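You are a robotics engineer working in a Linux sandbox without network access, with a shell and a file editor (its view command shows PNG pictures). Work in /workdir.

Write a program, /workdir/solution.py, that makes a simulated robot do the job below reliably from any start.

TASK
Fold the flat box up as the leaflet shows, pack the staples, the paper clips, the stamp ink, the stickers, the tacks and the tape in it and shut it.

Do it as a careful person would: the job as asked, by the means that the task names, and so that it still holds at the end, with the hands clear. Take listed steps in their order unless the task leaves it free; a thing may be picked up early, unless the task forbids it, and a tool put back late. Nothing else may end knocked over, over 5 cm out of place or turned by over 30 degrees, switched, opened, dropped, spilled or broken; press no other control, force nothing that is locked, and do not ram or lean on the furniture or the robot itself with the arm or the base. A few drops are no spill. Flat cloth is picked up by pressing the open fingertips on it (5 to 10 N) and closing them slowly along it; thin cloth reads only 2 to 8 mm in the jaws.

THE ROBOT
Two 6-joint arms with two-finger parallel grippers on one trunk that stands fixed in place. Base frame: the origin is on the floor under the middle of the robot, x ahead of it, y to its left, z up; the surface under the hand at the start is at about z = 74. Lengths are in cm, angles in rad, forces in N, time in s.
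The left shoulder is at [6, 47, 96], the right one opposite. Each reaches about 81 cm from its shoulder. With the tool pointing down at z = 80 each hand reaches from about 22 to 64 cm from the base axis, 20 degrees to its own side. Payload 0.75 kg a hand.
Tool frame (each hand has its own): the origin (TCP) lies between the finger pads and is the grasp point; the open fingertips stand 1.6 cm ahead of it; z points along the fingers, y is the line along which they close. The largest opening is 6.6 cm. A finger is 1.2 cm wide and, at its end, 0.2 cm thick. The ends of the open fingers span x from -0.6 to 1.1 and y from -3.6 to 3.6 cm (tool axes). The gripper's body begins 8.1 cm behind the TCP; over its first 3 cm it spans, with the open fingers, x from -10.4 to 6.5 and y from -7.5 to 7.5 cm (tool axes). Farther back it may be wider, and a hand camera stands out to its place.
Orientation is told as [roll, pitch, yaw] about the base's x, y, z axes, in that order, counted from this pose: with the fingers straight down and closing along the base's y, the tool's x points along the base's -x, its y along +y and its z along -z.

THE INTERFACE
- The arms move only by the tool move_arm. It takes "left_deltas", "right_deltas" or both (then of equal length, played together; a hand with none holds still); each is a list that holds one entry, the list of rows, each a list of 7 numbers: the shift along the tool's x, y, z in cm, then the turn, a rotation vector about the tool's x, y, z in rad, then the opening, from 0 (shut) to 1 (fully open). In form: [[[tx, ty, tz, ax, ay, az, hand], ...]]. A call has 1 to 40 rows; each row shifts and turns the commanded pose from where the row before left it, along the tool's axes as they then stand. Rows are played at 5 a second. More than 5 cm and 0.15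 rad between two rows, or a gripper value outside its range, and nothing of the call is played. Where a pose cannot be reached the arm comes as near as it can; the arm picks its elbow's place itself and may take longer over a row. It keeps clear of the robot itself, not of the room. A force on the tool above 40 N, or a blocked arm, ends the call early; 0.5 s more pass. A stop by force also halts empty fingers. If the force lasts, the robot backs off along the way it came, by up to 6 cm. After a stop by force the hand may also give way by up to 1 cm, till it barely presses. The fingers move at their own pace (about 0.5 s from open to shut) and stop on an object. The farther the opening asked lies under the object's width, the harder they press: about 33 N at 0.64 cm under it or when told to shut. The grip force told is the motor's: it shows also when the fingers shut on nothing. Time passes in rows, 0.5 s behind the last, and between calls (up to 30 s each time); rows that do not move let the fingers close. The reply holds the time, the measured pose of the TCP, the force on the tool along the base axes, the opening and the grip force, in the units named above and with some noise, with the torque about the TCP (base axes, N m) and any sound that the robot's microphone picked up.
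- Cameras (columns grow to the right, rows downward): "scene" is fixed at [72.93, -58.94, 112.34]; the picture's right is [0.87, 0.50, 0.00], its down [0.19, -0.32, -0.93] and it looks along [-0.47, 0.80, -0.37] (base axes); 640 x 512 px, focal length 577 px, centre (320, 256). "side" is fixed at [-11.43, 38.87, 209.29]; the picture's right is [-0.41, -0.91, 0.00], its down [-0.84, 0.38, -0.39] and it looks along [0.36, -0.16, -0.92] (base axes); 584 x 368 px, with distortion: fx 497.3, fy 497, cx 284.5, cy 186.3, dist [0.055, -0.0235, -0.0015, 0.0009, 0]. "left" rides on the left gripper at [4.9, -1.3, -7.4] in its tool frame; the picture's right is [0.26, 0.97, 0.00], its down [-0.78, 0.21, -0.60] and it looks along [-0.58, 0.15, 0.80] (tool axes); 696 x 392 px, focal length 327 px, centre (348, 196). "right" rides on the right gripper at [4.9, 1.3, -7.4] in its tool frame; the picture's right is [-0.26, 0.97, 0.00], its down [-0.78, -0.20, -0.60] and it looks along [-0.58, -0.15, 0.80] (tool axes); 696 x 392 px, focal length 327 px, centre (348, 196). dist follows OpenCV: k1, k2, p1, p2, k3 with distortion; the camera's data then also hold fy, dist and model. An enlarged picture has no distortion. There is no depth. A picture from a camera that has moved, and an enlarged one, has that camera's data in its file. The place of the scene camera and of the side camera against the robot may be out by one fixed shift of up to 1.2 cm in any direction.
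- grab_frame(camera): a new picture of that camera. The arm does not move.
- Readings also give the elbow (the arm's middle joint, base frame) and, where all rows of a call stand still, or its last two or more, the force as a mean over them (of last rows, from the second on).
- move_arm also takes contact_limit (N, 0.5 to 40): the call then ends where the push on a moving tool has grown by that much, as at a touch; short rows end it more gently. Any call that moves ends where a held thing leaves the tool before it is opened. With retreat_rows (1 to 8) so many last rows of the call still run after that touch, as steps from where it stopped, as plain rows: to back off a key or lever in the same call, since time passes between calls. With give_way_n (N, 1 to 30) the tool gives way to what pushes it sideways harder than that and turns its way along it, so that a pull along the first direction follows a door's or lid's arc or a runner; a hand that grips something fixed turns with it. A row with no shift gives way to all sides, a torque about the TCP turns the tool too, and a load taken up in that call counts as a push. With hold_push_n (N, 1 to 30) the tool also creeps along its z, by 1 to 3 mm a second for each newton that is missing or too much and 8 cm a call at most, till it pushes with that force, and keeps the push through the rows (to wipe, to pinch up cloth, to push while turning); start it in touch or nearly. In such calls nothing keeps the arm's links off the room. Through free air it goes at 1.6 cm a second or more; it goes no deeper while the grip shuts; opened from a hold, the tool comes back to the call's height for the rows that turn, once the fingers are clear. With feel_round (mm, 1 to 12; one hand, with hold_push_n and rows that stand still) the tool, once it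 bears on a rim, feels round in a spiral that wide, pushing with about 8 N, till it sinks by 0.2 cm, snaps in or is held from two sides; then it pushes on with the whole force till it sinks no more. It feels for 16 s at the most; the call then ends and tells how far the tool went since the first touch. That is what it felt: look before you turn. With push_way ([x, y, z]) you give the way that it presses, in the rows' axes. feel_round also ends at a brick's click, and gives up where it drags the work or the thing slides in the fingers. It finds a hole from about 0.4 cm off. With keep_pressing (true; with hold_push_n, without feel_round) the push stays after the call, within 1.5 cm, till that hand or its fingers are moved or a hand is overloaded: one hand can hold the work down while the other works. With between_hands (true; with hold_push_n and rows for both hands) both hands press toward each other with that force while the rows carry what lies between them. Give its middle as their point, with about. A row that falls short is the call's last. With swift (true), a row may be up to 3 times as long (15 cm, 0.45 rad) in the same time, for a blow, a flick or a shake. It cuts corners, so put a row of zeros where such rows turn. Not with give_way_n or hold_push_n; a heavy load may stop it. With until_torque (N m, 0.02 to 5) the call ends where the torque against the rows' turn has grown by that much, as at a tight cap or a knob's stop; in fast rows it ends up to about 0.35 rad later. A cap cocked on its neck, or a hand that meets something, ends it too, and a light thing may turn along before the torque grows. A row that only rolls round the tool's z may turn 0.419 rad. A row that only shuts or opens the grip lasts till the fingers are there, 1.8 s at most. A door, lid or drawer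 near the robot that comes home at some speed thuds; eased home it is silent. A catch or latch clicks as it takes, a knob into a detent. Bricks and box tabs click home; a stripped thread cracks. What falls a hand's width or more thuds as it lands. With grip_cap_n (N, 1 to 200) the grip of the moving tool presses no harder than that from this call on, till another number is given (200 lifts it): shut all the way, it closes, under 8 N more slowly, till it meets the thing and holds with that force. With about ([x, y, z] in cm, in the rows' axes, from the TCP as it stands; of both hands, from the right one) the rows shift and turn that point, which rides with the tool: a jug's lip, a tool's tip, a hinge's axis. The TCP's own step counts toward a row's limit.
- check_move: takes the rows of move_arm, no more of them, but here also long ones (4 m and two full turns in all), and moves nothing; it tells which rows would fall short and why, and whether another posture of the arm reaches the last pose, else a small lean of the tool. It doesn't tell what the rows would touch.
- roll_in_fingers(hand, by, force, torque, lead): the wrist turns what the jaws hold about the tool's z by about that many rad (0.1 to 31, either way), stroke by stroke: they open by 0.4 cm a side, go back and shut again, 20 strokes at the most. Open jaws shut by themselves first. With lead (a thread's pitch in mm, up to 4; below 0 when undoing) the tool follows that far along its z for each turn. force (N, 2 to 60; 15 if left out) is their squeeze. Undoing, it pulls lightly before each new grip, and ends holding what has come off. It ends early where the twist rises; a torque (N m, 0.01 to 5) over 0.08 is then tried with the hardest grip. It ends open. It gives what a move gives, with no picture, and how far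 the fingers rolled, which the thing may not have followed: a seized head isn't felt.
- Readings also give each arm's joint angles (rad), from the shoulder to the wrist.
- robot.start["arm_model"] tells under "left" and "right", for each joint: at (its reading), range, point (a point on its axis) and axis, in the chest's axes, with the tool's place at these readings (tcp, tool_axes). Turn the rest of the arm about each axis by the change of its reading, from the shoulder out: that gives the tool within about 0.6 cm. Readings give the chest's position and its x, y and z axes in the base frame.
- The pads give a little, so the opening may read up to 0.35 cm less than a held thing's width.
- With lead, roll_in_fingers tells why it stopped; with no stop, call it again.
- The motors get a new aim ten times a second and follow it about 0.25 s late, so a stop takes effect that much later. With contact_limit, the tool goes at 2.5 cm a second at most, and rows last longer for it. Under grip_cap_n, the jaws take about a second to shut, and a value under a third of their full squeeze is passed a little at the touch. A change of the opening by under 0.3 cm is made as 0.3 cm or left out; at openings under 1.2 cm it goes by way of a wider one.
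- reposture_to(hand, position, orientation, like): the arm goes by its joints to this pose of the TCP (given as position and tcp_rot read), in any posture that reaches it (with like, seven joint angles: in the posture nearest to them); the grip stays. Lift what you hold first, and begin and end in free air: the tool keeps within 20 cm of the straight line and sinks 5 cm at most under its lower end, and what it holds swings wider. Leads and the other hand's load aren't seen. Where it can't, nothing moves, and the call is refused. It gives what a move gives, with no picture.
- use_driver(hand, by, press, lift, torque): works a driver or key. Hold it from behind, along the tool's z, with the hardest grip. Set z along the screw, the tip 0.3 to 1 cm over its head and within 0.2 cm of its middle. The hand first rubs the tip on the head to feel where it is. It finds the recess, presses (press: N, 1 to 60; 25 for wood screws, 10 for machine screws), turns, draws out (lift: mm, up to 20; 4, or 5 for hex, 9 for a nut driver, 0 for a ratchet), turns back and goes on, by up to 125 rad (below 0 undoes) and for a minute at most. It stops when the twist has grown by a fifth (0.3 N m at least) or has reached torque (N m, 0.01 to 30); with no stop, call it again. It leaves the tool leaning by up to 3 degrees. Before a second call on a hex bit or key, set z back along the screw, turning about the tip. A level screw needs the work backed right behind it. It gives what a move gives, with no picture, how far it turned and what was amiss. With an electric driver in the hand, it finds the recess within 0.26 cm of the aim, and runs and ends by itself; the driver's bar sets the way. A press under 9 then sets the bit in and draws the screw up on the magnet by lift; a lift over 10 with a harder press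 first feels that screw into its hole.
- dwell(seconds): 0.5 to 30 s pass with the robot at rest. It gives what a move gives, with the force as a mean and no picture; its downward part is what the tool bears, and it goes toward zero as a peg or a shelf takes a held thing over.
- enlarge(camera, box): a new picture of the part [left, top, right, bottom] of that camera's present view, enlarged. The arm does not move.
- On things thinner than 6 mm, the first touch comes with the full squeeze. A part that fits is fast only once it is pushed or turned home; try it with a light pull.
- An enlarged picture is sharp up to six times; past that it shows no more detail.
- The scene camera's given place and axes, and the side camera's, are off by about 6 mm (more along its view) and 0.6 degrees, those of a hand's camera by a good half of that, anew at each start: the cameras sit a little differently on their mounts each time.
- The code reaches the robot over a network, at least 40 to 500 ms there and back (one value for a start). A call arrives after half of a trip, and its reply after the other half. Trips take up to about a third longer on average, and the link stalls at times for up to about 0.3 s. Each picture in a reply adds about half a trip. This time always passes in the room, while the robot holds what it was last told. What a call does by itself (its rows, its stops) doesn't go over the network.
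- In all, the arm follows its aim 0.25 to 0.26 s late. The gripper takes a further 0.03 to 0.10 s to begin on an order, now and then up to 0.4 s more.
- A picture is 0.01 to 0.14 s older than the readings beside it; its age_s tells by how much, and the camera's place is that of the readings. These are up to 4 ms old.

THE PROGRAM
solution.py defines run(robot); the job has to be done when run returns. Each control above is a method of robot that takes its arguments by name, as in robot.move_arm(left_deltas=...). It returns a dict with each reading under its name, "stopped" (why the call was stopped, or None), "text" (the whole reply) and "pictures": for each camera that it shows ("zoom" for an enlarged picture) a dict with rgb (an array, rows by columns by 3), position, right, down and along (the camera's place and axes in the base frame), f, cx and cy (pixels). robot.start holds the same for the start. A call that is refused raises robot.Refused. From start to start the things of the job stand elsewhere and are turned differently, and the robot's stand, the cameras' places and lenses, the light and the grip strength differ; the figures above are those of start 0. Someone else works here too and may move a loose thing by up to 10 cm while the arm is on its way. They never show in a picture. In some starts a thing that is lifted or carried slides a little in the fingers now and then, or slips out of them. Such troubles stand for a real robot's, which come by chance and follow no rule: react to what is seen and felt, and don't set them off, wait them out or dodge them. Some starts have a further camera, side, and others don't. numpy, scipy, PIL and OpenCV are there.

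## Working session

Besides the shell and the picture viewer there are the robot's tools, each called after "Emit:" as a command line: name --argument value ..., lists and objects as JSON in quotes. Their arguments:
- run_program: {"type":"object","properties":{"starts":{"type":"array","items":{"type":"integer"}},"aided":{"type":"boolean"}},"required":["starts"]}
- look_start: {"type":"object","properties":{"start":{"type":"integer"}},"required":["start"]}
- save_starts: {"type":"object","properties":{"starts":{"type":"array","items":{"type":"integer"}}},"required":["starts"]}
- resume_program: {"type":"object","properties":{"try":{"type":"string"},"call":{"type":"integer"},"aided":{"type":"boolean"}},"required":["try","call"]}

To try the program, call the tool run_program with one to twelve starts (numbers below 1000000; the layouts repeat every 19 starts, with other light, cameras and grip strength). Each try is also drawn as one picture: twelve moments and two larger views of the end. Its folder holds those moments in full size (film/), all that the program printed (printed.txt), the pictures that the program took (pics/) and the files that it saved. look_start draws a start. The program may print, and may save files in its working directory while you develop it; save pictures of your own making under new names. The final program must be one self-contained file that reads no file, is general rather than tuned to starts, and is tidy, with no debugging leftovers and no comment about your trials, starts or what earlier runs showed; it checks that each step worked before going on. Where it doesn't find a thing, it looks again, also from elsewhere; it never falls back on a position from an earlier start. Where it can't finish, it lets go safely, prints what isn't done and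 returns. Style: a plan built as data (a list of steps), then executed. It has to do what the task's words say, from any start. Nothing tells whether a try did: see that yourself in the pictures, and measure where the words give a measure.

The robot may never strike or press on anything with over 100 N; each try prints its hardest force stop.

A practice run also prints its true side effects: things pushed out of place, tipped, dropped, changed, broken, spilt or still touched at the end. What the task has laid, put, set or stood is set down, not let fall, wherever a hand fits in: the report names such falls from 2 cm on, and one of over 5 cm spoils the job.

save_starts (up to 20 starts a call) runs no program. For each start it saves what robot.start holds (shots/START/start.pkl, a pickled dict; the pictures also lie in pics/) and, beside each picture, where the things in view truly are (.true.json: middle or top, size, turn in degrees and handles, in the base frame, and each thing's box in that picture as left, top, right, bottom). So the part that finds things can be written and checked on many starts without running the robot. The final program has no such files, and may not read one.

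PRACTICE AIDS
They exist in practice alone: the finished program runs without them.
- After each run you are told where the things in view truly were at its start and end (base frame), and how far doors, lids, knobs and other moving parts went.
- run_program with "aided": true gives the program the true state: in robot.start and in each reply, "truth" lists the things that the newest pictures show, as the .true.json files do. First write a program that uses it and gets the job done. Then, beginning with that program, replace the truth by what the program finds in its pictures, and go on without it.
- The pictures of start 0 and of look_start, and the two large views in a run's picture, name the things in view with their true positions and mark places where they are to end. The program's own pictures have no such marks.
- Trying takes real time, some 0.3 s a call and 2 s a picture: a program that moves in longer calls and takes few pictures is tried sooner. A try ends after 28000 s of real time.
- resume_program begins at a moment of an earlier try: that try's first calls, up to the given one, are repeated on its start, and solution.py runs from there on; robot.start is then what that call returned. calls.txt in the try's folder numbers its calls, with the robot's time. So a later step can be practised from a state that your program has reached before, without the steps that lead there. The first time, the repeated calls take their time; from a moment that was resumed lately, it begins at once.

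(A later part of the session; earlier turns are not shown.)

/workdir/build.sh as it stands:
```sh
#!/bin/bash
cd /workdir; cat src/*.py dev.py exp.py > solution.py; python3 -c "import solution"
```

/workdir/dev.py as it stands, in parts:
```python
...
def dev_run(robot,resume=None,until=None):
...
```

```bash
cd /workdir && for r in 060 061 062 063 064 065 066 067 068 069; do echo "=== $r"; cut -c1-190 runs/${r}_start11/log.txt | grep -v '^\s*$' | grep -v '^ *\[' | tail -14; done
```

```text
=== 060
#198 (75, 50, 3.2) t=395 r tip=[ -7.34 -10.53   6.94] miss=[ 0.7 -0.4 -0.1] F=[-2 -5  1] o=4.85/0 box=38.4,24.4,0,0 LFE=86 FW=80
     LFE=86 IW=22 WT=13 FW=80 LS=71 RFE=79 RS=77 ['LFE', 'BW', 'WT', 'IW', 'LBE', 'FW', 'RBE', 'LS']
#201 (84, 60, 3.2) t=398 r tip=[-7.3  -8.62  6.7 ] miss=[ 0.7 -0.2  0.2] F=[-2 -6  3] o=4.85/0 box=38.4,24.4,0,0 LFE=98 WT=15 IW=24 FW=93
     LFE=98 IW=24 WT=15 FW=93 LS=72 RFE=79 RS=77 ['LFE', 'BW', 'WT', 'IW', 'FW', 'LBE', 'RBE', 'LS']
#204 (86, 75, 3.1) t=400 r tip=[-7.17 -7.81  6.15] miss=[ 0.8 -0.1  0.6] F=[-2 -6  4] o=4.88/0 box=38.4,24.4,0,0 LFE=108 WT=22 IW=30 FW=96
     LFE=108 IW=30 WT=22 FW=96 LS=72 RFE=79 RS=77 ['LFE', 'BW', 'WT', 'IW', 'FW', 'LBE', 'RBE', 'LS']
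#207 (86, 90, 3.0) t=401 r tip=[-7.22 -7.49  5.7 ] miss=[0.8 0.1 0.9] F=[-3 -5  7] o=4.88/2 box=38.4,24.4,0,0 LFE=114 WT=26 IW=35 FW=97
     LFE=114 IW=35 WT=26 FW=97 LS=72 RFE=79 RS=77 ['LFE', 'BW', 'WT', 'IW', 'FW', 'LBE', 'RBE', 'LS']
#210 (86, 105, 2.8) t=403 r tip=[-7.19 -7.23  5.63] miss=[0.8 0.5 1.7] F=[-1 -1 10] o=4.92/2 box=38.4,24.4,0,0 LFE=117 IW=37 FW=98
     LFE=117 IW=37 WT=26 FW=98 LS=72 RFE=79 RS=77 ['LFE', 'BW', 'WT', 'IW', 'FW', 'LBE', 'LS', 'RBE']
#213 (86, 120, 2.6) t=405 r tip=[-7.16 -7.13  5.48] miss=[0.8 0.9 2.2] F=[ 0  0 13] o=4.96/3 box=38.4,24.4,0,0 LFE=120 WT=27
     LFE=120 IW=38 WT=27 FW=98 LS=71 RFE=79 RS=77 ['LFE', 'BW', 'WT', 'FW', 'IW', 'LBE', 'LS', 'RBE']
#216 (86, 130, 2.4) t=407 r tip=[-7.2  -7.47  5.55] miss=[0.8 0.9 2.6] F=[2 5 6] o=4.96/3 box=38.4,24.4,0,0 LFE=114 IW=39 FW=96 LS=70
     LFE=114 IW=39 WT=26 FW=96 LS=70 RFE=79 RS=77 ['LFE', 'BW', 'WT', 'IW', 'FW', 'LBE', 'RBE', 'LS']
=== 061
| press in=-5.8,0.42 o=6.47 t=-2 F=22 g=0 a=77 h=-0.1 | over 164 in=-5.3,0.95 o=2.37 t=23 F=16 g=7 a=143 h=-1.3 | back in=-5.9,0.41 o=5.96 t=-0 F=12 g=0 a=82 h=-1.6
#107 after t=228 l tip=[11.88 -0.07  6.91] miss=[ 0.   0.1 -0.1] F=[ 0  0 -1] o=6.59/0 box=31.1,26.9,-3,0 RS=82 RFE=-2 RBE=-2 LS=77
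| press in=-6.3,0.37 o=6.55 t=-2 F=25 g=0 a=82 h=-0.2 | over 172 in=-5.1,1.22 o=2.55 t=12 F=29 g=4 a=146 h=-0.6 | back in=-6.3,0.40 o=6.07 t=-0 F=21 g=1 a=86 h=-1.7
#116 after t=248 l tip=[11.72  0.05  6.62] miss=[-0.   0.2 -0.4] F=[ 1  0 -2] o=6.36/0 box=29.1,27.4,-4,0 RS=86 RFE=-6 RBE=-7 LS=81
| press in=-6.6,0.32 o=6.36 t=-2 F=24 g=0 a=86 h=-0.6 | over 178 in=-5.4,1.09 o=3.33 t=4 F=30 g=1 a=148 h=-0.6 | back in=-6.7,0.34 o=6.33 t=-0 F=19 g=1 a=88 h=-2.1
#124 after t=270 l tip=[10.71 -0.73  6.68] miss=[-0.1  0.  -0.3] F=[ 0  0 -1] o=6.59/0 box=28.0,27.5,0,0 RS=87 RFE=-11 RBE=-11 LS=87
=== 062
| press in=-5.8,0.39 o=6.47 t=-2 F=22 g=0 a=77 h=-0.1 | over 150 in=-5.7,0.67 o=3.15 t=34 F=14 g=6 a=142 h=-0.7 | held in=-5.8,0.58 o=3.11 t=34 F=12 g=4 a=146 h=-0.7 | back in=-6.0,0.42 o=6.
#109 after t=243 l tip=[10.91  0.09  6.95] miss=[-0.   0.2 -0.1] F=[ 0  0 -2] o=6.55/0 box=32.0,26.6,-2,0 RS=87 RFE=-8 RBE=-8 LS=77
| press in=-6.9,0.43 o=6.44 t=-3 F=22 g=0 a=87 h=-0.8 | over 150 in=-6.6,0.57 o=3.81 t=26 F=12 g=3 a=145 h=-0.8 | back in=-7.0,0.40 o=6.40 t=-1 F=15 g=2 a=87 h=-1.0
#115 after t=258 l tip=[11.22  0.3   6.84] miss=[ 0.1  0.2 -0.2] F=[ 0  0 -2] o=6.36/0 box=30.6,26.8,-3,0 
=== 063
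| press in=-5.5,0.36 o=6.51 t=-2 F=24 g=0 a=77 h=0.1 | over 150 in=-5.0,0.68 o=2.96 t=36 F=19 g=8 a=143 h=0.2 | held in=-5.1,0.48 o=2.89 t=35 F=16 g=6 a=148 h=0.2 | back in=-5.4,0.36 o=6.07 
#118 == left side t=244 l tip=[-12.86  -0.     7.06] miss=[-0.   0.   0.1] F=[ 2 -1 -1] o=6.59/0 box=39.4,24.0,0,0 LS=87 LFE=-11 LBE=-11
| press in=-5.9,0.43 o=6.51 t=-3 F=20 g=0 a=77 h=-0.1 | over 150 in=-5.6,0.81 o=3.07 t=34 F=17 g=7 a=143 h=-0.6 | held in=-5.8,0.59 o=3.00 t=34 F=15 g=4 a=147 h=-0.6 | back in=-6.0,0.45 o=6.
#127 == right side t=269 l tip=[12.61  0.24  7.06] miss=[-0.2  0.2  0.1] F=[-3  1  1] o=6.59/0 box=38.3,24.2,0,0 RS=86 RFE=-10 RBE=-10
#134 == slid t=278 l tip=[10.2  -0.15  8.63] miss=[-0.  -0.1  0.2] F=[ 1  0 -2] o=3.00/0 box=37.4,23.8,-3,0 
#139 ear t=293 l tip=[8.79 4.3  4.03] miss=[-0.1 -0.1  0.1] F=[-1  1  0] o=0.18/33 box=38.2,22.9,3,0 RBE=148 RS=79
#142 == ear 1 1 t=299 l tip=[6.46 8.17 8.49] miss=[-0.1 -0.  -0.1] F=[-1  1 -1] o=3.00/0 box=38.3,22.8,3,0 RBE=85
#147 ear t=316 l tip=[-8.83  4.3   4.14] miss=[ 0.1 -0.1  0.2] F=[ 1 -1  9] o=0.18/33 box=37.5,21.9,-3,0 LBE=150 LS=80
#150 == ear -1 1 t=322 l tip=[-6.39  8.04  8.6 ] miss=[ 0.1 -0.1  0.2] F=[ 0  0 -1] o=3.00/0 box=37.3,21.9,-2,0 LBE=86
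#155 ear t=340 l tip=[-8.86 -4.49  4.2 ] miss=[ 0.  -0.1  0.2] F=[ 2 -2  0] o=0.18/33 box=37.1,22.6,-1,1 LFE=152
#158 == ear -1 -1 t=346 l tip=[-6.56 -8.21  8.51] miss=[-0.  -0.   0.1] F=[-1 -1 -1] o=3.00/0 box=37.3,22.5,0,0 LFE=87
#163 ear t=363 l tip=[ 9.07 -4.26  4.02] miss=[0.1 0.1 0. ] F=[-3  2  1] o=0.18/33 box=37.6,23.2,-2,0 RFE=152
#166 == ear 1 -1 t=369 l tip=[ 6.48 -8.31  8.75] miss=[-0.1 -0.1  0.2] F=[ 0  1 -2] o=3.00/0 box=37.5,23.1,-2,0 RFE=87
=== 064
#170 pushed t=377 l tip=[-9.52 -0.17  3.96] miss=[ 0.2 -0.2  0.2] F=[-1  1  2] o=0.22/33 box=37.9,22.9,-2,0 LS=92 LFE=87 LBE=86 RFE=87 RBE=85
#171 held t=381 l tip=[-9.51 -0.18  3.93] miss=[ 0.2 -0.2  0.2] F=[-2  1  2] o=0.22/33 box=38.0,22.8,-2,0 
#174 released t=385 l tip=[-10.24  -0.02   3.96] miss=[-0.1 -0.   0.2] F=[ 1 -1 -2] o=4.00/0 box=37.4,23.1,-2,0 LS=88
#175 == up t=386 l tip=[-10.17   0.     8.56] miss=[-0.1 -0.   0.1] F=[ 0  1 -1] o=4.00/0 box=37.4,23.1,-2,0 
#179 pushed t=392 l tip=[9.91 0.06 3.82] miss=[0.1 0.1 0.1] F=[ 2 -2  0] o=0.18/34 box=37.3,23.0,-2,1 RS=92
#180 held t=396 l tip=[9.89 0.05 3.85] miss=[0.1 0.1 0.1] F=[ 3 -1  1] o=0.18/33 box=37.3,23.0,-2,1 
#183 released t=400 l tip=[10.27  0.08  3.73] miss=[ 0.1  0.1 -0. ] F=[0 1 1] o=4.00/0 box=37.4,23.1,-2,0 RS=87
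#184 == up t=401 l tip=[10.39 -0.04  8.55] miss=[ 0.2 -0.   0.1] F=[ 0 -1 -2] o=4.00/0 box=37.4,23.1,-2,0 
=== 065
#196 == inner wall t=429 l tip=[  0.   -17.09   6.94] miss=[ 0.   0.2 -0.1] F=[-2  2  2] o=6.51/0 box=37.7,24.8,-3,0 IW=19 WT=5 RFE=87 LFE=87 RS=87 LS=88
#200 pin t=437 l tip=[-0.44  3.95  0.44] miss=[-0.4  0.5  0.1] F=[-5  2 24] o=6.44/0 box=37.7,24.8,-3,0 LBE=86 RBE=85
#201 begin t=443 r tip=[ -8.  -21.3   8.6] miss=[-0.  -0.3 -0.2] F=[-1 -2  1] o=0.00/26 box=37.7,24.8,-3,0 
#204 p0 t=448 r tip=[ -7.95 -20.96   1.98] miss=[ 0.1  0.1 -0. ] F=[ 0 -1  1] o=0.00/26 box=37.7,24.8,-3,0 
#205 p1 t=449 r tip=[ -7.97 -20.98   1.84] miss=[0. 0. 0.] F=[-2 -2  1] o=0.00/26 box=37.7,24.8,-3,0  >>right hand out of reach, approached as far as the arm can: row 1 (row 1: the arm would
#206 p2 t=450 r tip=[ -7.87 -20.81   1.92] miss=[0. 0. 0.] F=[-2 -2  2] o=0.00/26 box=37.7,24.8,-3,0  >>right hand out of reach, approached as far as the arm can: row 1 (row 1: the arm would
#207 p3 t=451 r tip=[ -7.52 -16.63   5.26] miss=[0.5 0.5 0.7] F=[-2 -3  0] o=0.00/26 box=37.7,24.8,-3,0 
#208 p4 t=453 r tip=[ -7.6  -14.24   7.63] miss=[0.4 0.3 0.6] F=[-1 -2  0] o=0.00/26 box=37.7,24.8,-3,0 
#209 p5 t=454 r tip=[ -7.6  -11.6    8.43] miss=[0.4 0.4 0.7] F=[-2 -4  0] o=2.04/0 box=37.7,24.8,-3,0 
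#210 p6 t=455 r tip=[-7.61 -9.19  7.8 ] miss=[0.4 0.4 0.7] F=[-2 -4  2] o=3.77/0 box=37.7,24.8,-3,0 
#211 p7 t=457 r tip=[-7.67 -7.41  6.45] miss=[0.4 0.4 0.6] F=[-2 -6  1] o=4.48/0 box=37.7,24.8,-3,0 
#214 p8 t=459 r tip=[-7.65 -6.95  5.17] miss=[0.4 0.6 0.8] F=[ 0 -3  1] o=5.07/0 box=37.7,24.8,-3,0 
#215 p9 t=460 r tip=[-7.71 -7.12  4.02] miss=[0.3 0.6 0.7] F=[0 0 1] o=4.77/0 box=37.7,24.8,-3,0 
#216 p10 t=461 r tip=[-7.74 -7.25  3.57] miss=[0.3 0.7 0.8] F=[1 1 0] o=4.18/0 box=37.7,24.8,-3,0 
=== 066
#201 begin t=443 r tip=[ -6.06 -21.28   8.56] miss=[-0.1 -0.2 -0.2] F=[-2 -3  0] o=0.00/26 box=37.7,24.8,-3,0 LBE=86 RBE=85 LS=88 RS=87 IW=19 WT=5 LFE=87
#205 p0 t=448 r tip=[ -6.19 -20.99   2.05] miss=[-0.2  0.   0. ] F=[ 1  2 -2] o=0.00/26 box=37.7,24.8,-3,0 
#206 p1 t=450 r tip=[ -6.16 -20.88   0.34] miss=[-0.2 -0.1 -0.1] F=[-1 -2  2] o=0.00/26 box=37.7,24.8,-3,0 
#207 p2 t=451 r tip=[ -5.71 -19.21   0.47] miss=[ 0.3 -0.2  0. ] F=[-2 -3  1] o=0.00/26 box=37.7,24.8,-3,0 
#208 p3 t=452 r tip=[ -5.99 -17.53   3.93] miss=[ 0.  -0.4 -0.6] F=[ 0 -1 -3] o=0.00/26 box=37.7,24.8,-3,0 IW=28 WT=10 FW=11
#209 p4 t=454 r tip=[ -6.05 -15.13   6.37] miss=[-0.1 -0.5 -0.6] F=[-3 -6  1] o=0.00/26 box=37.7,24.8,-3,0 IW=36 WT=15 FW=22
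#210 p5 t=455 r tip=[ -5.63 -12.61   7.24] miss=[ 0.4 -0.6 -0.5] F=[-2 -6  1] o=1.96/0 box=37.7,24.8,-3,0 IW=33 WT=14 FW=52
#211 p6 t=456 r tip=[-5.52 -9.81  7.13] miss=[ 0.5 -0.2  0.1] F=[-2 -6  3] o=3.81/0 box=37.7,24.8,-3,0 LFE=88 IW=32 FW=79
#212 p7 t=457 r tip=[-5.52 -8.13  6.22] miss=[ 0.5 -0.3  0.4] F=[-2 -9  6] o=4.40/0 box=37.7,24.8,-3,0 LFE=90 WT=19 IW=40 FW=90
#215 p8 t=459 r tip=[-5.55 -7.56  5.04] miss=[0.4 0.  0.7] F=[-2 -7  7] o=5.00/1 box=37.7,24.8,-3,0 WT=43 IW=42
#216 p9 t=461 r tip=[-5.46 -7.37  4.4 ] miss=[0.5 0.3 1.1] F=[2 3 7] o=4.77/2 box=37.7,24.8,-3,0 WT=56
#217 p10 t=462 r tip=[-5.53 -7.58  3.91] miss=[0.5 0.3 1.1] F=[2 2 6] o=4.25/3 box=37.7,24.8,-3,0 LFE=89 WT=74 FW=86
=== 067
#218 more t=464 r tip=[-5.55 -7.76  2.96] miss=[0.4 0.  0.4] F=[0 0 8] o=3.74/4 box=37.7,24.8,-3,0 LFE=89 FW=88 WT=86 IW=55 LBE=86 RBE=85 LS=89
1 (np.float64(1.4568416060540463), 1) [-1.    0.05  0.  ]
-1 (np.float64(4.589631345540159), -1) [ 1.   -0.05  0.  ]
#220 above t=474 l tip=[ 7.46 -6.44  7.97] miss=[-0.   0.2 -0. ] F=[-2  3 -1] o=6.51/0 box=37.5,24.1,-2,0 IW=50 WT=93 RFE=90 RS=89
#223 down t=477 l tip=[ 7.65 -8.74  4.6 ] miss=[-0.  -2.3  2.4] F=[-3 -6 21] o=6.59/2 box=37.5,23.0,-3,28 IW=53 WT=94 LS=90
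#224 closing t=478 l tip=[ 7.81 -8.44  3.49] miss=[ 0.2 -0.8  1.5] F=[-7  2 17] o=3.11/5 box=36.5,24.1,5,36 IW=64 FW=89 WT=96
#226 right off t=480 r tip=[ -6.2  -12.45   7.87] miss=[-0.2 -0.1 -0.3] F=[ 2  4 -2] o=5.51/0 box=36.5,24.1,5,36 
#227 closing t=482 l tip=[ 8.04 -8.87  3.66] miss=[ 0.5 -0.5  1.6] F=[-6  3 17] o=1.92/25 box=36.9,24.4,4,34 WT=70 IW=105
#228 == shut t=483 l tip=[ 8.12 -8.98  3.66] miss=[ 0.5 -0.6  1.7] F=[-6  4 18] o=1.70/33 box=37.1,24.5,3,35 IW=110 FW=90
=== 068
#220 above t=469 l tip=[ 7.02 -7.49  7.88] miss=[ 0.   0.1 -0.1] F=[-2  2  0] o=6.51/0 box=37.6,24.4,-2,0 FW=88 WT=90 IW=52 LS=89 RS=89 RBE=85 LBE=86
#220 right t=469 r tip=[-5.8  -7.83  2.61] miss=[ 0.2 -0.   0. ] F=[0 0 5] o=3.70/3 box=37.6,24.4,-2,0 
#221 down t=471 l tip=[ 7.03 -7.48  2.05] miss=[ 0.   0.2 -0.2] F=[ 0  2 -1] o=6.51/0 box=37.6,24.4,-2,0 WT=92 IW=50
#224 closing t=473 l tip=[ 6.92 -8.    1.8 ] miss=[-0.1  0.1 -0.2] F=[-2  1  1] o=2.92/3 box=37.4,24.1,-2,0 LFE=90 IW=56 WT=96
#226 right off t=475 r tip=[ -6.25 -12.48   7.88] miss=[-0.2 -0.1 -0.3] F=[ 1  4 -1] o=5.48/0 box=37.5,24.1,-2,0 
#227 closing t=477 l tip=[ 7.08 -8.32  2.05] miss=[0.1 0.  0.1] F=[-1  0  3] o=1.78/26 box=37.6,24.3,-1,1 IW=85 WT=82
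#228 == shut t=478 l tip=[ 7.18 -8.44  2.08] miss=[ 0.2 -0.1  0.1] F=[0 0 1] o=0.85/31 box=37.7,24.6,-1,0 IW=109 FW=90 WT=71
=== 069
right_tcp_rot: [-0.648, -0.033, 3.11]
right_contact_force: [2.0, 3.6, -0.7]
right_mean force: [1.48, 3.27, -1.25]
right_torque: [-0.02, 0.04, 0.02]
right_opening: 5.48
right_grip_force: 0.2
right_joint angles: [1.1, 0.791, 0.0, 1.302, -2.56, -0.534, 0.714]
right_elbow: [17.6, -24.3, 112.9]
left joints allow a turn about the tool's z of: [3.665, -2.443]
chest position: [0.01, -0.01, 96.0]
chest axes: [[1.0, 0.0, 0.0], [0.0, 1.0, 0.0], [0.0, 0.0, 1.0]]
#230 open t=483 l tip=[ 7.03 -8.45  1.98] miss=[ 0.  -0.1 -0. ] F=[-1  1  0] o=4.03/0 box=37.7,24.6,-2,0 WT=70
#231 open t=486 l tip=[ 7.1  -8.48  1.98] miss=[ 0.1 -0.1 -0. ] F=[0 0 1] o=4.03/0 box=37.7,24.6,-2,0 
#232 == up t=487 l tip=[ 6.99 -8.41  8.92] miss=[-0.  -0.1 -0.1] F=[ 0 -1  0] o=4.03/0 box=37.7,24.6,-2,0 
```

```bash
cd /workdir && cat > exp.py <<'EOF'
def run(robot):
    dev_run(robot, until=lambda step: step.name=="raise the front wall")
EOF
./build.sh
```

```text
(no output)
```

Emit:
run_program --starts '[11,14,2,6]' --aided true

```text
start 11: the program ran to its end; ended at 609 s after 303 calls; force stops 0; side effects: none; picture: runs/099_start11/film.png
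truly, at the start (base frame, cm): flat box middle [42.7, 23.6, 74.1], turned -3.0 degrees; staples middle [33.3, -20.1, 75.3], turned -22.0 degrees; flat box inside top [42.7, 23.8, 74.3], turned -3.0 degrees; paper clips middle [41.3, -23.9, 75.4], turned -29.0 degrees; stamp ink middle [36.6, -13.1, 75.7], turned -23.0 degrees; stickers middle [44.6, -16.8, 75.3], turned -27.0 degrees; tacks middle [39.9, -6.0, 75.4], turned -20.0 degrees; tape middle [47.9, -9.7, 75.3], turned -28.0 degrees; grey goods tray middle [40.6, -14.9, 74.6], turned -25.0 degrees; flat box left front ear middle [29.3, 13.0, 74.1], turned to -0.0 degrees (shut 90.0, open 0.0); flat box inner wall middle [41.8, 6.4, 74.1], turned to -0.0 degrees (shut 90.0, open 0.0); flat box wall top middle [41.9, 9.3, 74.1], turned to -0.0 degrees (shut 90.0, open 0.0); flat box front wall middle [42.1, 12.3, 74.1], turned to -0.0 degrees (shut 90.0, open 0.0); flat box left side middle [29.9, 24.3, 74.1], turned to 0.0 degrees (shut 90.0, open 0.0); flat box right front ear middle [54.9, 11.7, 74.1], turned to -0.0 degrees (shut 90.0, open 0.0); flat box left back ear middle [30.5, 35.5, 74.1], turned to 0.0 degrees (shut 90.0, open 0.0)
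truly, at the end (base frame, cm): flat box middle [43.1, 37.5, 74.2], turned -5.0 degrees; staples middle [33.3, -20.1, 75.3], turned -22.0 degrees; flat box inside top [43.1, 37.6, 74.3], turned -5.0 degrees; paper clips middle [41.3, -23.9, 75.4], turned -29.0 degrees; stamp ink middle [36.6, -13.1, 75.7], turned -23.0 degrees; stickers middle [44.6, -16.8, 75.3], turned -27.0 degrees; tacks middle [39.9, -6.0, 75.4], turned -20.0 degrees; tape middle [47.9, -9.7, 75.3], turned -28.0 degrees; flat box inner wall middle [41.7, 20.5, 75.2], turned to 19.9 degrees (shut 90.0, open 0.0); flat box wall top middle [41.9, 23.2, 74.2], turned to 3.9 degrees (shut 90.0, open 0.0); flat box left front ear middle [35.2, 29.6, 76.8], turned to 86.1 degrees (shut 90.0, open 0.0); flat box front wall middle [42.1, 26.2, 74.2], turned to -0.1 degrees (shut 90.0, open 0.0); flat box right front ear middle [49.5, 28.3, 76.8], turned to 85.1 degrees (shut 90.0, open 0.0); flat box left side middle [33.0, 38.3, 76.8], turned to 90.4 degrees (shut 90.0, open 0.0); grey goods tray middle [40.6, -14.9, 74.6], turned -25.0 degrees; flat box right side middle [53.2, 36.6, 76.8], turned to 90.8 degrees (shut 90.0, open 0.0)
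truly, parts that move: flat box left front ear turns from 90 (shut) to 0 (open) degrees: -0 at the start, -65 to 150.5 on the way, 86.1 at the end; flat box inner wall turns from 90 (shut) to 0 (open) degrees: -0 at the start, -0 to 44.3 on the way, 19.9 at the end; flat box wall top turns from 90 (shut) to 0 (open) degrees: -0 at the start, -0.2 to 15.8 on the way, 3.9 at the end; flat box front wall turns from 90 (shut) to 0 (open) degrees: -0 at the start, -1.5 to 0.8 on the way, -0.1 at the end; flat box left side turns from 90 (shut) to 0 (open) degrees: 0 at the start, 0 to 156 on the way, 90.4 at the end; flat box right front ear turns from 90 (shut) to 0 (open) degrees: -0 at the start, -67.1 to 149.6 on the way, 85.1 at the end; flat box left back ear turns from 90 (shut) to 0 (open) degrees: 0 at the start, -65 to 149.2 on the way, 84.5 at the end; flat box back wall turns from 90 (shut) to 0 (open) degrees: -0 at the start, -1.5 to 0.4 on the way, -0 at the end

start 14: the program ran to its end; ended at 571 s after 331 calls; force stops 0; side effects: none; picture: runs/099_start14/film.png
truly, at the start (base frame, cm): flat box middle [28.2, 28.9, 74.1], turned -18.0 degrees; staples middle [40.4, -17.6, 75.3], turned 46.0 degrees; flat box inside top [28.3, 29.1, 74.3], turned -18.0 degrees; paper clips middle [46.8, -11.6, 75.4], turned 39.0 degrees; stamp ink middle [35.1, -11.8, 75.7], turned 45.0 degrees; stickers middle [41.5, -5.9, 75.3], turned 41.0 degrees; tacks middle [29.8, -6.1, 75.4], turned 48.0 degrees; tape middle [36.2, -0.1, 75.3], turned 40.0 degrees; flat box right side middle [40.4, 25.0, 74.1], turned to 0.0 degrees (shut 90.0, open 0.0); flat box right front ear middle [36.9, 14.3, 74.1], turned to -0.0 degrees (shut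 90.0, open 0.0); flat box front wall middle [24.7, 18.1, 74.1], turned to -0.0 degrees (shut 90.0, open 0.0); flat box wall top middle [23.8, 15.3, 74.1], turned to -0.0 degrees (shut 90.0, open 0.0); flat box inner wall middle [22.9, 12.5, 74.1], turned to -0.0 degrees (shut 90.0, open 0.0); flat box right back ear middle [43.9, 35.7, 74.1], turned to 0.0 degrees (shut 90.0, open 0.0); flat box leaflet middle [58.7, 34.9, 87.3], turned -95.0 degrees; flat box back wall middle [31.7, 39.7, 74.1], turned to -0.0 degrees (shut 90.0, open 0.0)
truly, at the end (base frame, cm): flat box middle [37.8, 49.6, 74.1], turned -10.0 degrees; staples middle [40.4, -17.6, 75.3], turned 46.0 degrees; flat box inside top [37.8, 49.8, 74.3], turned -10.0 degrees; paper clips middle [46.8, -11.6, 75.4], turned 39.0 degrees; stamp ink middle [35.1, -11.8, 75.7], turned 45.0 degrees; stickers middle [41.5, -5.9, 75.3], turned 41.0 degrees; tacks middle [29.8, -6.1, 75.4], turned 48.0 degrees; tape middle [36.2, -0.1, 75.3], turned 40.0 degrees; flat box front wall middle [35.9, 38.4, 74.2], turned to 0.0 degrees (shut 90.0, open 0.0); flat box wall top middle [35.4, 35.5, 74.2], turned to -0.0 degrees (shut 90.0, open 0.0); flat box inner wall middle [34.9, 32.6, 74.2], turned to 0.1 degrees (shut 90.0, open 0.0); flat box right front ear middle [47.5, 37.0, 76.8], turned to -32.0 degrees (shut 90.0, open 0.0); flat box left front ear middle [23.3, 40.7, 74.2], turned to 0.5 degrees (shut 90.0, open 0.0); flat box right side middle [47.8, 47.9, 76.8], turned to 89.5 degrees (shut 90.0, open 0.0); flat box left side middle [25.1, 51.7, 74.2], turned to 0.1 degrees (shut 90.0, open 0.0); flat box leaflet middle [58.7, 34.9, 87.3], turned -95.0 degrees
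truly, parts that move: flat box right side turns from 90 (shut) to 0 (open) degrees: 0 at the start, 0 to 156 on the way, 89.5 at the end; flat box right front ear turns from 90 (shut) to 0 (open) degrees: -0 at the start, -62.2 to -0 on the way, -32 at the end; flat box front wall turns from 90 (shut) to 0 (open) degrees: -0 at the start, -0 to 0.6 on the way, 0 at the end; flat box wall top turns from 90 (shut) to 0 (open) degrees: -0 at the start, -0.1 to -0 on the way, -0 at the end; flat box inner wall turns from 90 (shut) to 0 (open) degrees: -0 at the start, -0 to 0.2 on the way, 0.1 at the end; flat box right back ear turns from 90 (shut) to 0 (open) degrees: 0 at the start, -62.1 to 0.2 on the way, -31.9 at the end; flat box back wall turns from 90 (shut) to 0 (open) degrees: -0 at the start, -1.4 to 0.2 on the way, -0 at the end; flat box left side turns from 90 (shut) to 0 (open) degrees: 0 at the start, 0 to 0.2 on the way, 0.1 at the end

start 2: the program ran to its end; ended at 618 s after 338 calls; force stops 0; side effects: none; picture: runs/099_start2/film.png
truly, at the start (base frame, cm): flat box middle [42.9, 16.9, 74.1], turned -11.0 degrees; staples middle [49.0, -31.4, 75.3], turned 63.0 degrees; flat box inside top [43.0, 17.1, 74.3], turned -11.0 degrees; paper clips middle [53.4, -23.8, 75.4], turned 56.0 degrees; stamp ink middle [42.3, -27.6, 75.7], turned 62.0 degrees; stickers middle [46.6, -19.9, 75.3], turned 58.0 degrees; tacks middle [35.5, -23.7, 75.4], turned 65.0 degrees; tape middle [39.9, -16.1, 75.3], turned 57.0 degrees; grey goods tray middle [44.5, -23.7, 74.6], turned 60.0 degrees; flat box left front ear middle [28.3, 8.2, 74.1], turned to -0.0 degrees (shut 90.0, open 0.0); flat box front wall middle [40.9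, 5.8, 74.1], turned to -0.0 degrees (shut 90.0, open 0.0); flat box wall top middle [40.3, 2.8, 74.1], turned to -0.0 degrees (shut 90.0, open 0.0); flat box left side middle [30.3, 19.3, 74.1], turned to 0.0 degrees (shut 90.0, open 0.0); flat box inner wall middle [39.8, -0.1, 74.1], turned to -0.0 degrees (shut 90.0, open 0.0); flat box left back ear middle [32.4, 30.3, 74.1], turned to 0.0 degrees (shut 90.0, open 0.0); flat box right front ear middle [53.5, 3.5, 74.1], turned to -0.0 degrees (shut 90.0, open 0.0)
truly, at the end (base frame, cm): flat box middle [44.5, 39.9, 74.2], turned 0.0 degrees; staples middle [49.0, -31.4, 75.3], turned 63.0 degrees; flat box inside top [44.5, 40.1, 74.3], turned 0.0 degrees; paper clips middle [53.4, -23.8, 75.4], turned 56.0 degrees; stamp ink middle [42.3, -27.6, 75.7], turned 62.0 degrees; stickers middle [46.6, -19.9, 75.3], turned 58.0 degrees; tacks middle [35.5, -23.7, 75.4], turned 65.0 degrees; tape middle [39.9, -16.1, 75.3], turned 57.0 degrees; flat box inner wall middle [44.3, 22.9, 75.2], turned to 18.6 degrees (shut 90.0, open 0.0); flat box left front ear middle [37.1, 31.5, 76.9], turned to 86.1 degrees (shut 90.0, open 0.0); flat box wall top middle [44.4, 25.6, 74.2], turned to 3.8 degrees (shut 90.0, open 0.0); flat box front wall middle [44.4, 28.6, 74.2], turned to -0.1 degrees (shut 90.0, open 0.0); flat box right front ear middle [51.5, 31.4, 76.7], turned to 86.5 degrees (shut 90.0, open 0.0); flat box left side middle [34.3, 40.0, 76.8], turned to 88.6 degrees (shut 90.0, open 0.0); grey goods tray middle [44.5, -23.7, 74.6], turned 60.0 degrees; flat box right side middle [54.5, 39.9, 76.8], turned to 91.8 degrees (shut 90.0, open 0.0)
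truly, parts that move: flat box left front ear turns from 90 (shut) to 0 (open) degrees: -0 at the start, -50.8 to 151.1 on the way, 86.1 at the end; flat box front wall turns from 90 (shut) to 0 (open) degrees: -0 at the start, -1.4 to 0.7 on the way, -0.1 at the end; flat box wall top turns from 90 (shut) to 0 (open) degrees: -0 at the start, -0.3 to 15.5 on the way, 3.8 at the end; flat box left side turns from 90 (shut) to 0 (open) degrees: 0 at the start, -0.2 to 154.6 on the way, 88.6 at the end; flat box inner wall turns from 90 (shut) to 0 (open) degrees: -0 at the start, -0.1 to 42.6 on the way, 18.6 at the end; flat box left back ear turns from 90 (shut) to 0 (open) degrees: 0 at the start, -51.1 to 149.5 on the way, 85.2 at the end; flat box right front ear turns from 90 (shut) to 0 (open) degrees: -0 at the start, -69.2 to 151.7 on the way, 86.5 at the end; flat box left lid wing turns from 90 (shut) to 0 (open) degrees: 0 at the start, -0.1 to 0.1 on the way, 0 at the end

start 6: the program ran to its end; ended at 701 s after 319 calls; force stops 0; side effects: flat box left dust is still touched; picture: runs/099_start6/film.png
truly, at the start (base frame, cm): flat box middle [36.3, 31.0, 74.1], turned 19.0 degrees; staples middle [51.4, 1.4, 75.3], turned -179.0 degrees; flat box inside top [36.3, 31.1, 74.3], turned 19.0 degrees; paper clips middle [42.6, 1.7, 75.4], turned 174.0 degrees; stamp ink middle [51.2, -6.4, 75.7], turned -180.0 degrees; stickers middle [42.4, -6.1, 75.3], turned 176.0 degrees; tacks middle [50.9, -14.2, 75.4], turned -177.0 degrees; tape middle [42.1, -13.9, 75.3], turned 175.0 degrees; flat box front wall middle [40.1, 20.3, 74.1], turned to -0.0 degrees (shut 90.0, open 0.0); flat box wall top middle [41.0, 17.4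, 74.1], turned to -0.0 degrees (shut 90.0, open 0.0); flat box right side middle [48.5, 35.2, 74.1], turned to 0.0 degrees (shut 90.0, open 0.0); grey goods tray middle [46.8, -6.3, 74.6], turned 178.0 degrees; flat box back wall middle [32.6, 41.7, 74.1], turned to -0.0 degrees (shut 90.0, open 0.0); flat box right front ear middle [52.1, 24.5, 74.1], turned to -0.0 degrees (shut 90.0, open 0.0); flat box left side middle [24.2, 26.7, 74.1], turned to 0.0 degrees (shut 90.0, open 0.0); flat box inner wall middle [42.0, 14.7, 74.1], turned to -0.0 degrees (shut 90.0, open 0.0)
truly, at the end (base frame, cm): flat box middle [36.7, 67.1, 78.6], turned 74.0 degrees; staples middle [51.4, 1.4, 75.3], turned -179.0 degrees; flat box inside top [36.6, 67.2, 78.7], turned 74.0 degrees; paper clips middle [42.6, 1.7, 75.4], turned 174.0 degrees; stamp ink middle [51.2, -6.4, 75.7], turned -180.0 degrees; stickers middle [42.4, -6.1, 75.3], turned 176.0 degrees; tacks middle [50.9, -14.2, 75.4], turned -177.0 degrees; tape middle [42.1, -13.9, 75.3], turned 175.0 degrees; flat box left side middle [33.9, 56.9, 84.3], turned to 48.8 degrees (shut 90.0, open 0.0); flat box left front ear middle [44.5, 53.4, 83.3], turned to -0.5 degrees (shut 90.0, open 0.0); flat box left back ear middle [23.2, 60.4, 85.2], turned to 0.2 degrees (shut 90.0, open 0.0); flat box left lid wing middle [12.1, 62.9, 82.6], turned to 1.4 degrees (shut 90.0, open 0.0); flat box front wall middle [47.5, 63.6, 77.7], turned to 0.5 degrees (shut 90.0, open 0.0); flat box back wall middle [25.9, 70.5, 79.2], turned to -6.9 degrees (shut 90.0, open 0.0); flat box wall top middle [50.3, 62.7, 77.4], turned to 0.9 degrees (shut 90.0, open 0.0); flat box inner wall middle [53.1, 61.9, 77.3], turned to 1.0 degrees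 (shut 90.0, open 0.0)
truly, parts that move: flat box front wall turns from 90 (shut) to 0 (open) degrees: -0 at the start, -0 to 0.5 on the way, 0.5 at the end; flat box wall top turns from 90 (shut) to 0 (open) degrees: -0 at the start, -0.2 to 1.1 on the way, 0.9 at the end; flat box right side turns from 90 (shut) to 0 (open) degrees: 0 at the start, 0 to 147.9 on the way, 86.9 at the end; flat box back wall turns from 90 (shut) to 0 (open) degrees: -0 at the start, -24.6 to 0.9 on the way, -6.9 at the end; flat box right front ear turns from 90 (shut) to 0 (open) degrees: -0 at the start, -27.6 to 0.4 on the way, -10.6 at the end; flat box left side turns from 90 (shut) to 0 (open) degrees: 0 at the start, 0 to 91.2 on the way, 48.8 at the end; flat box inner wall turns from 90 (shut) to 0 (open) degrees: -0 at the start, -0.4 to 1.2 on the way, 1 at the end; flat box left front ear turns from 90 (shut) to 0 (open) degrees: -0 at the start, -1 to 0.5 on the way, -0.5 at the end
```

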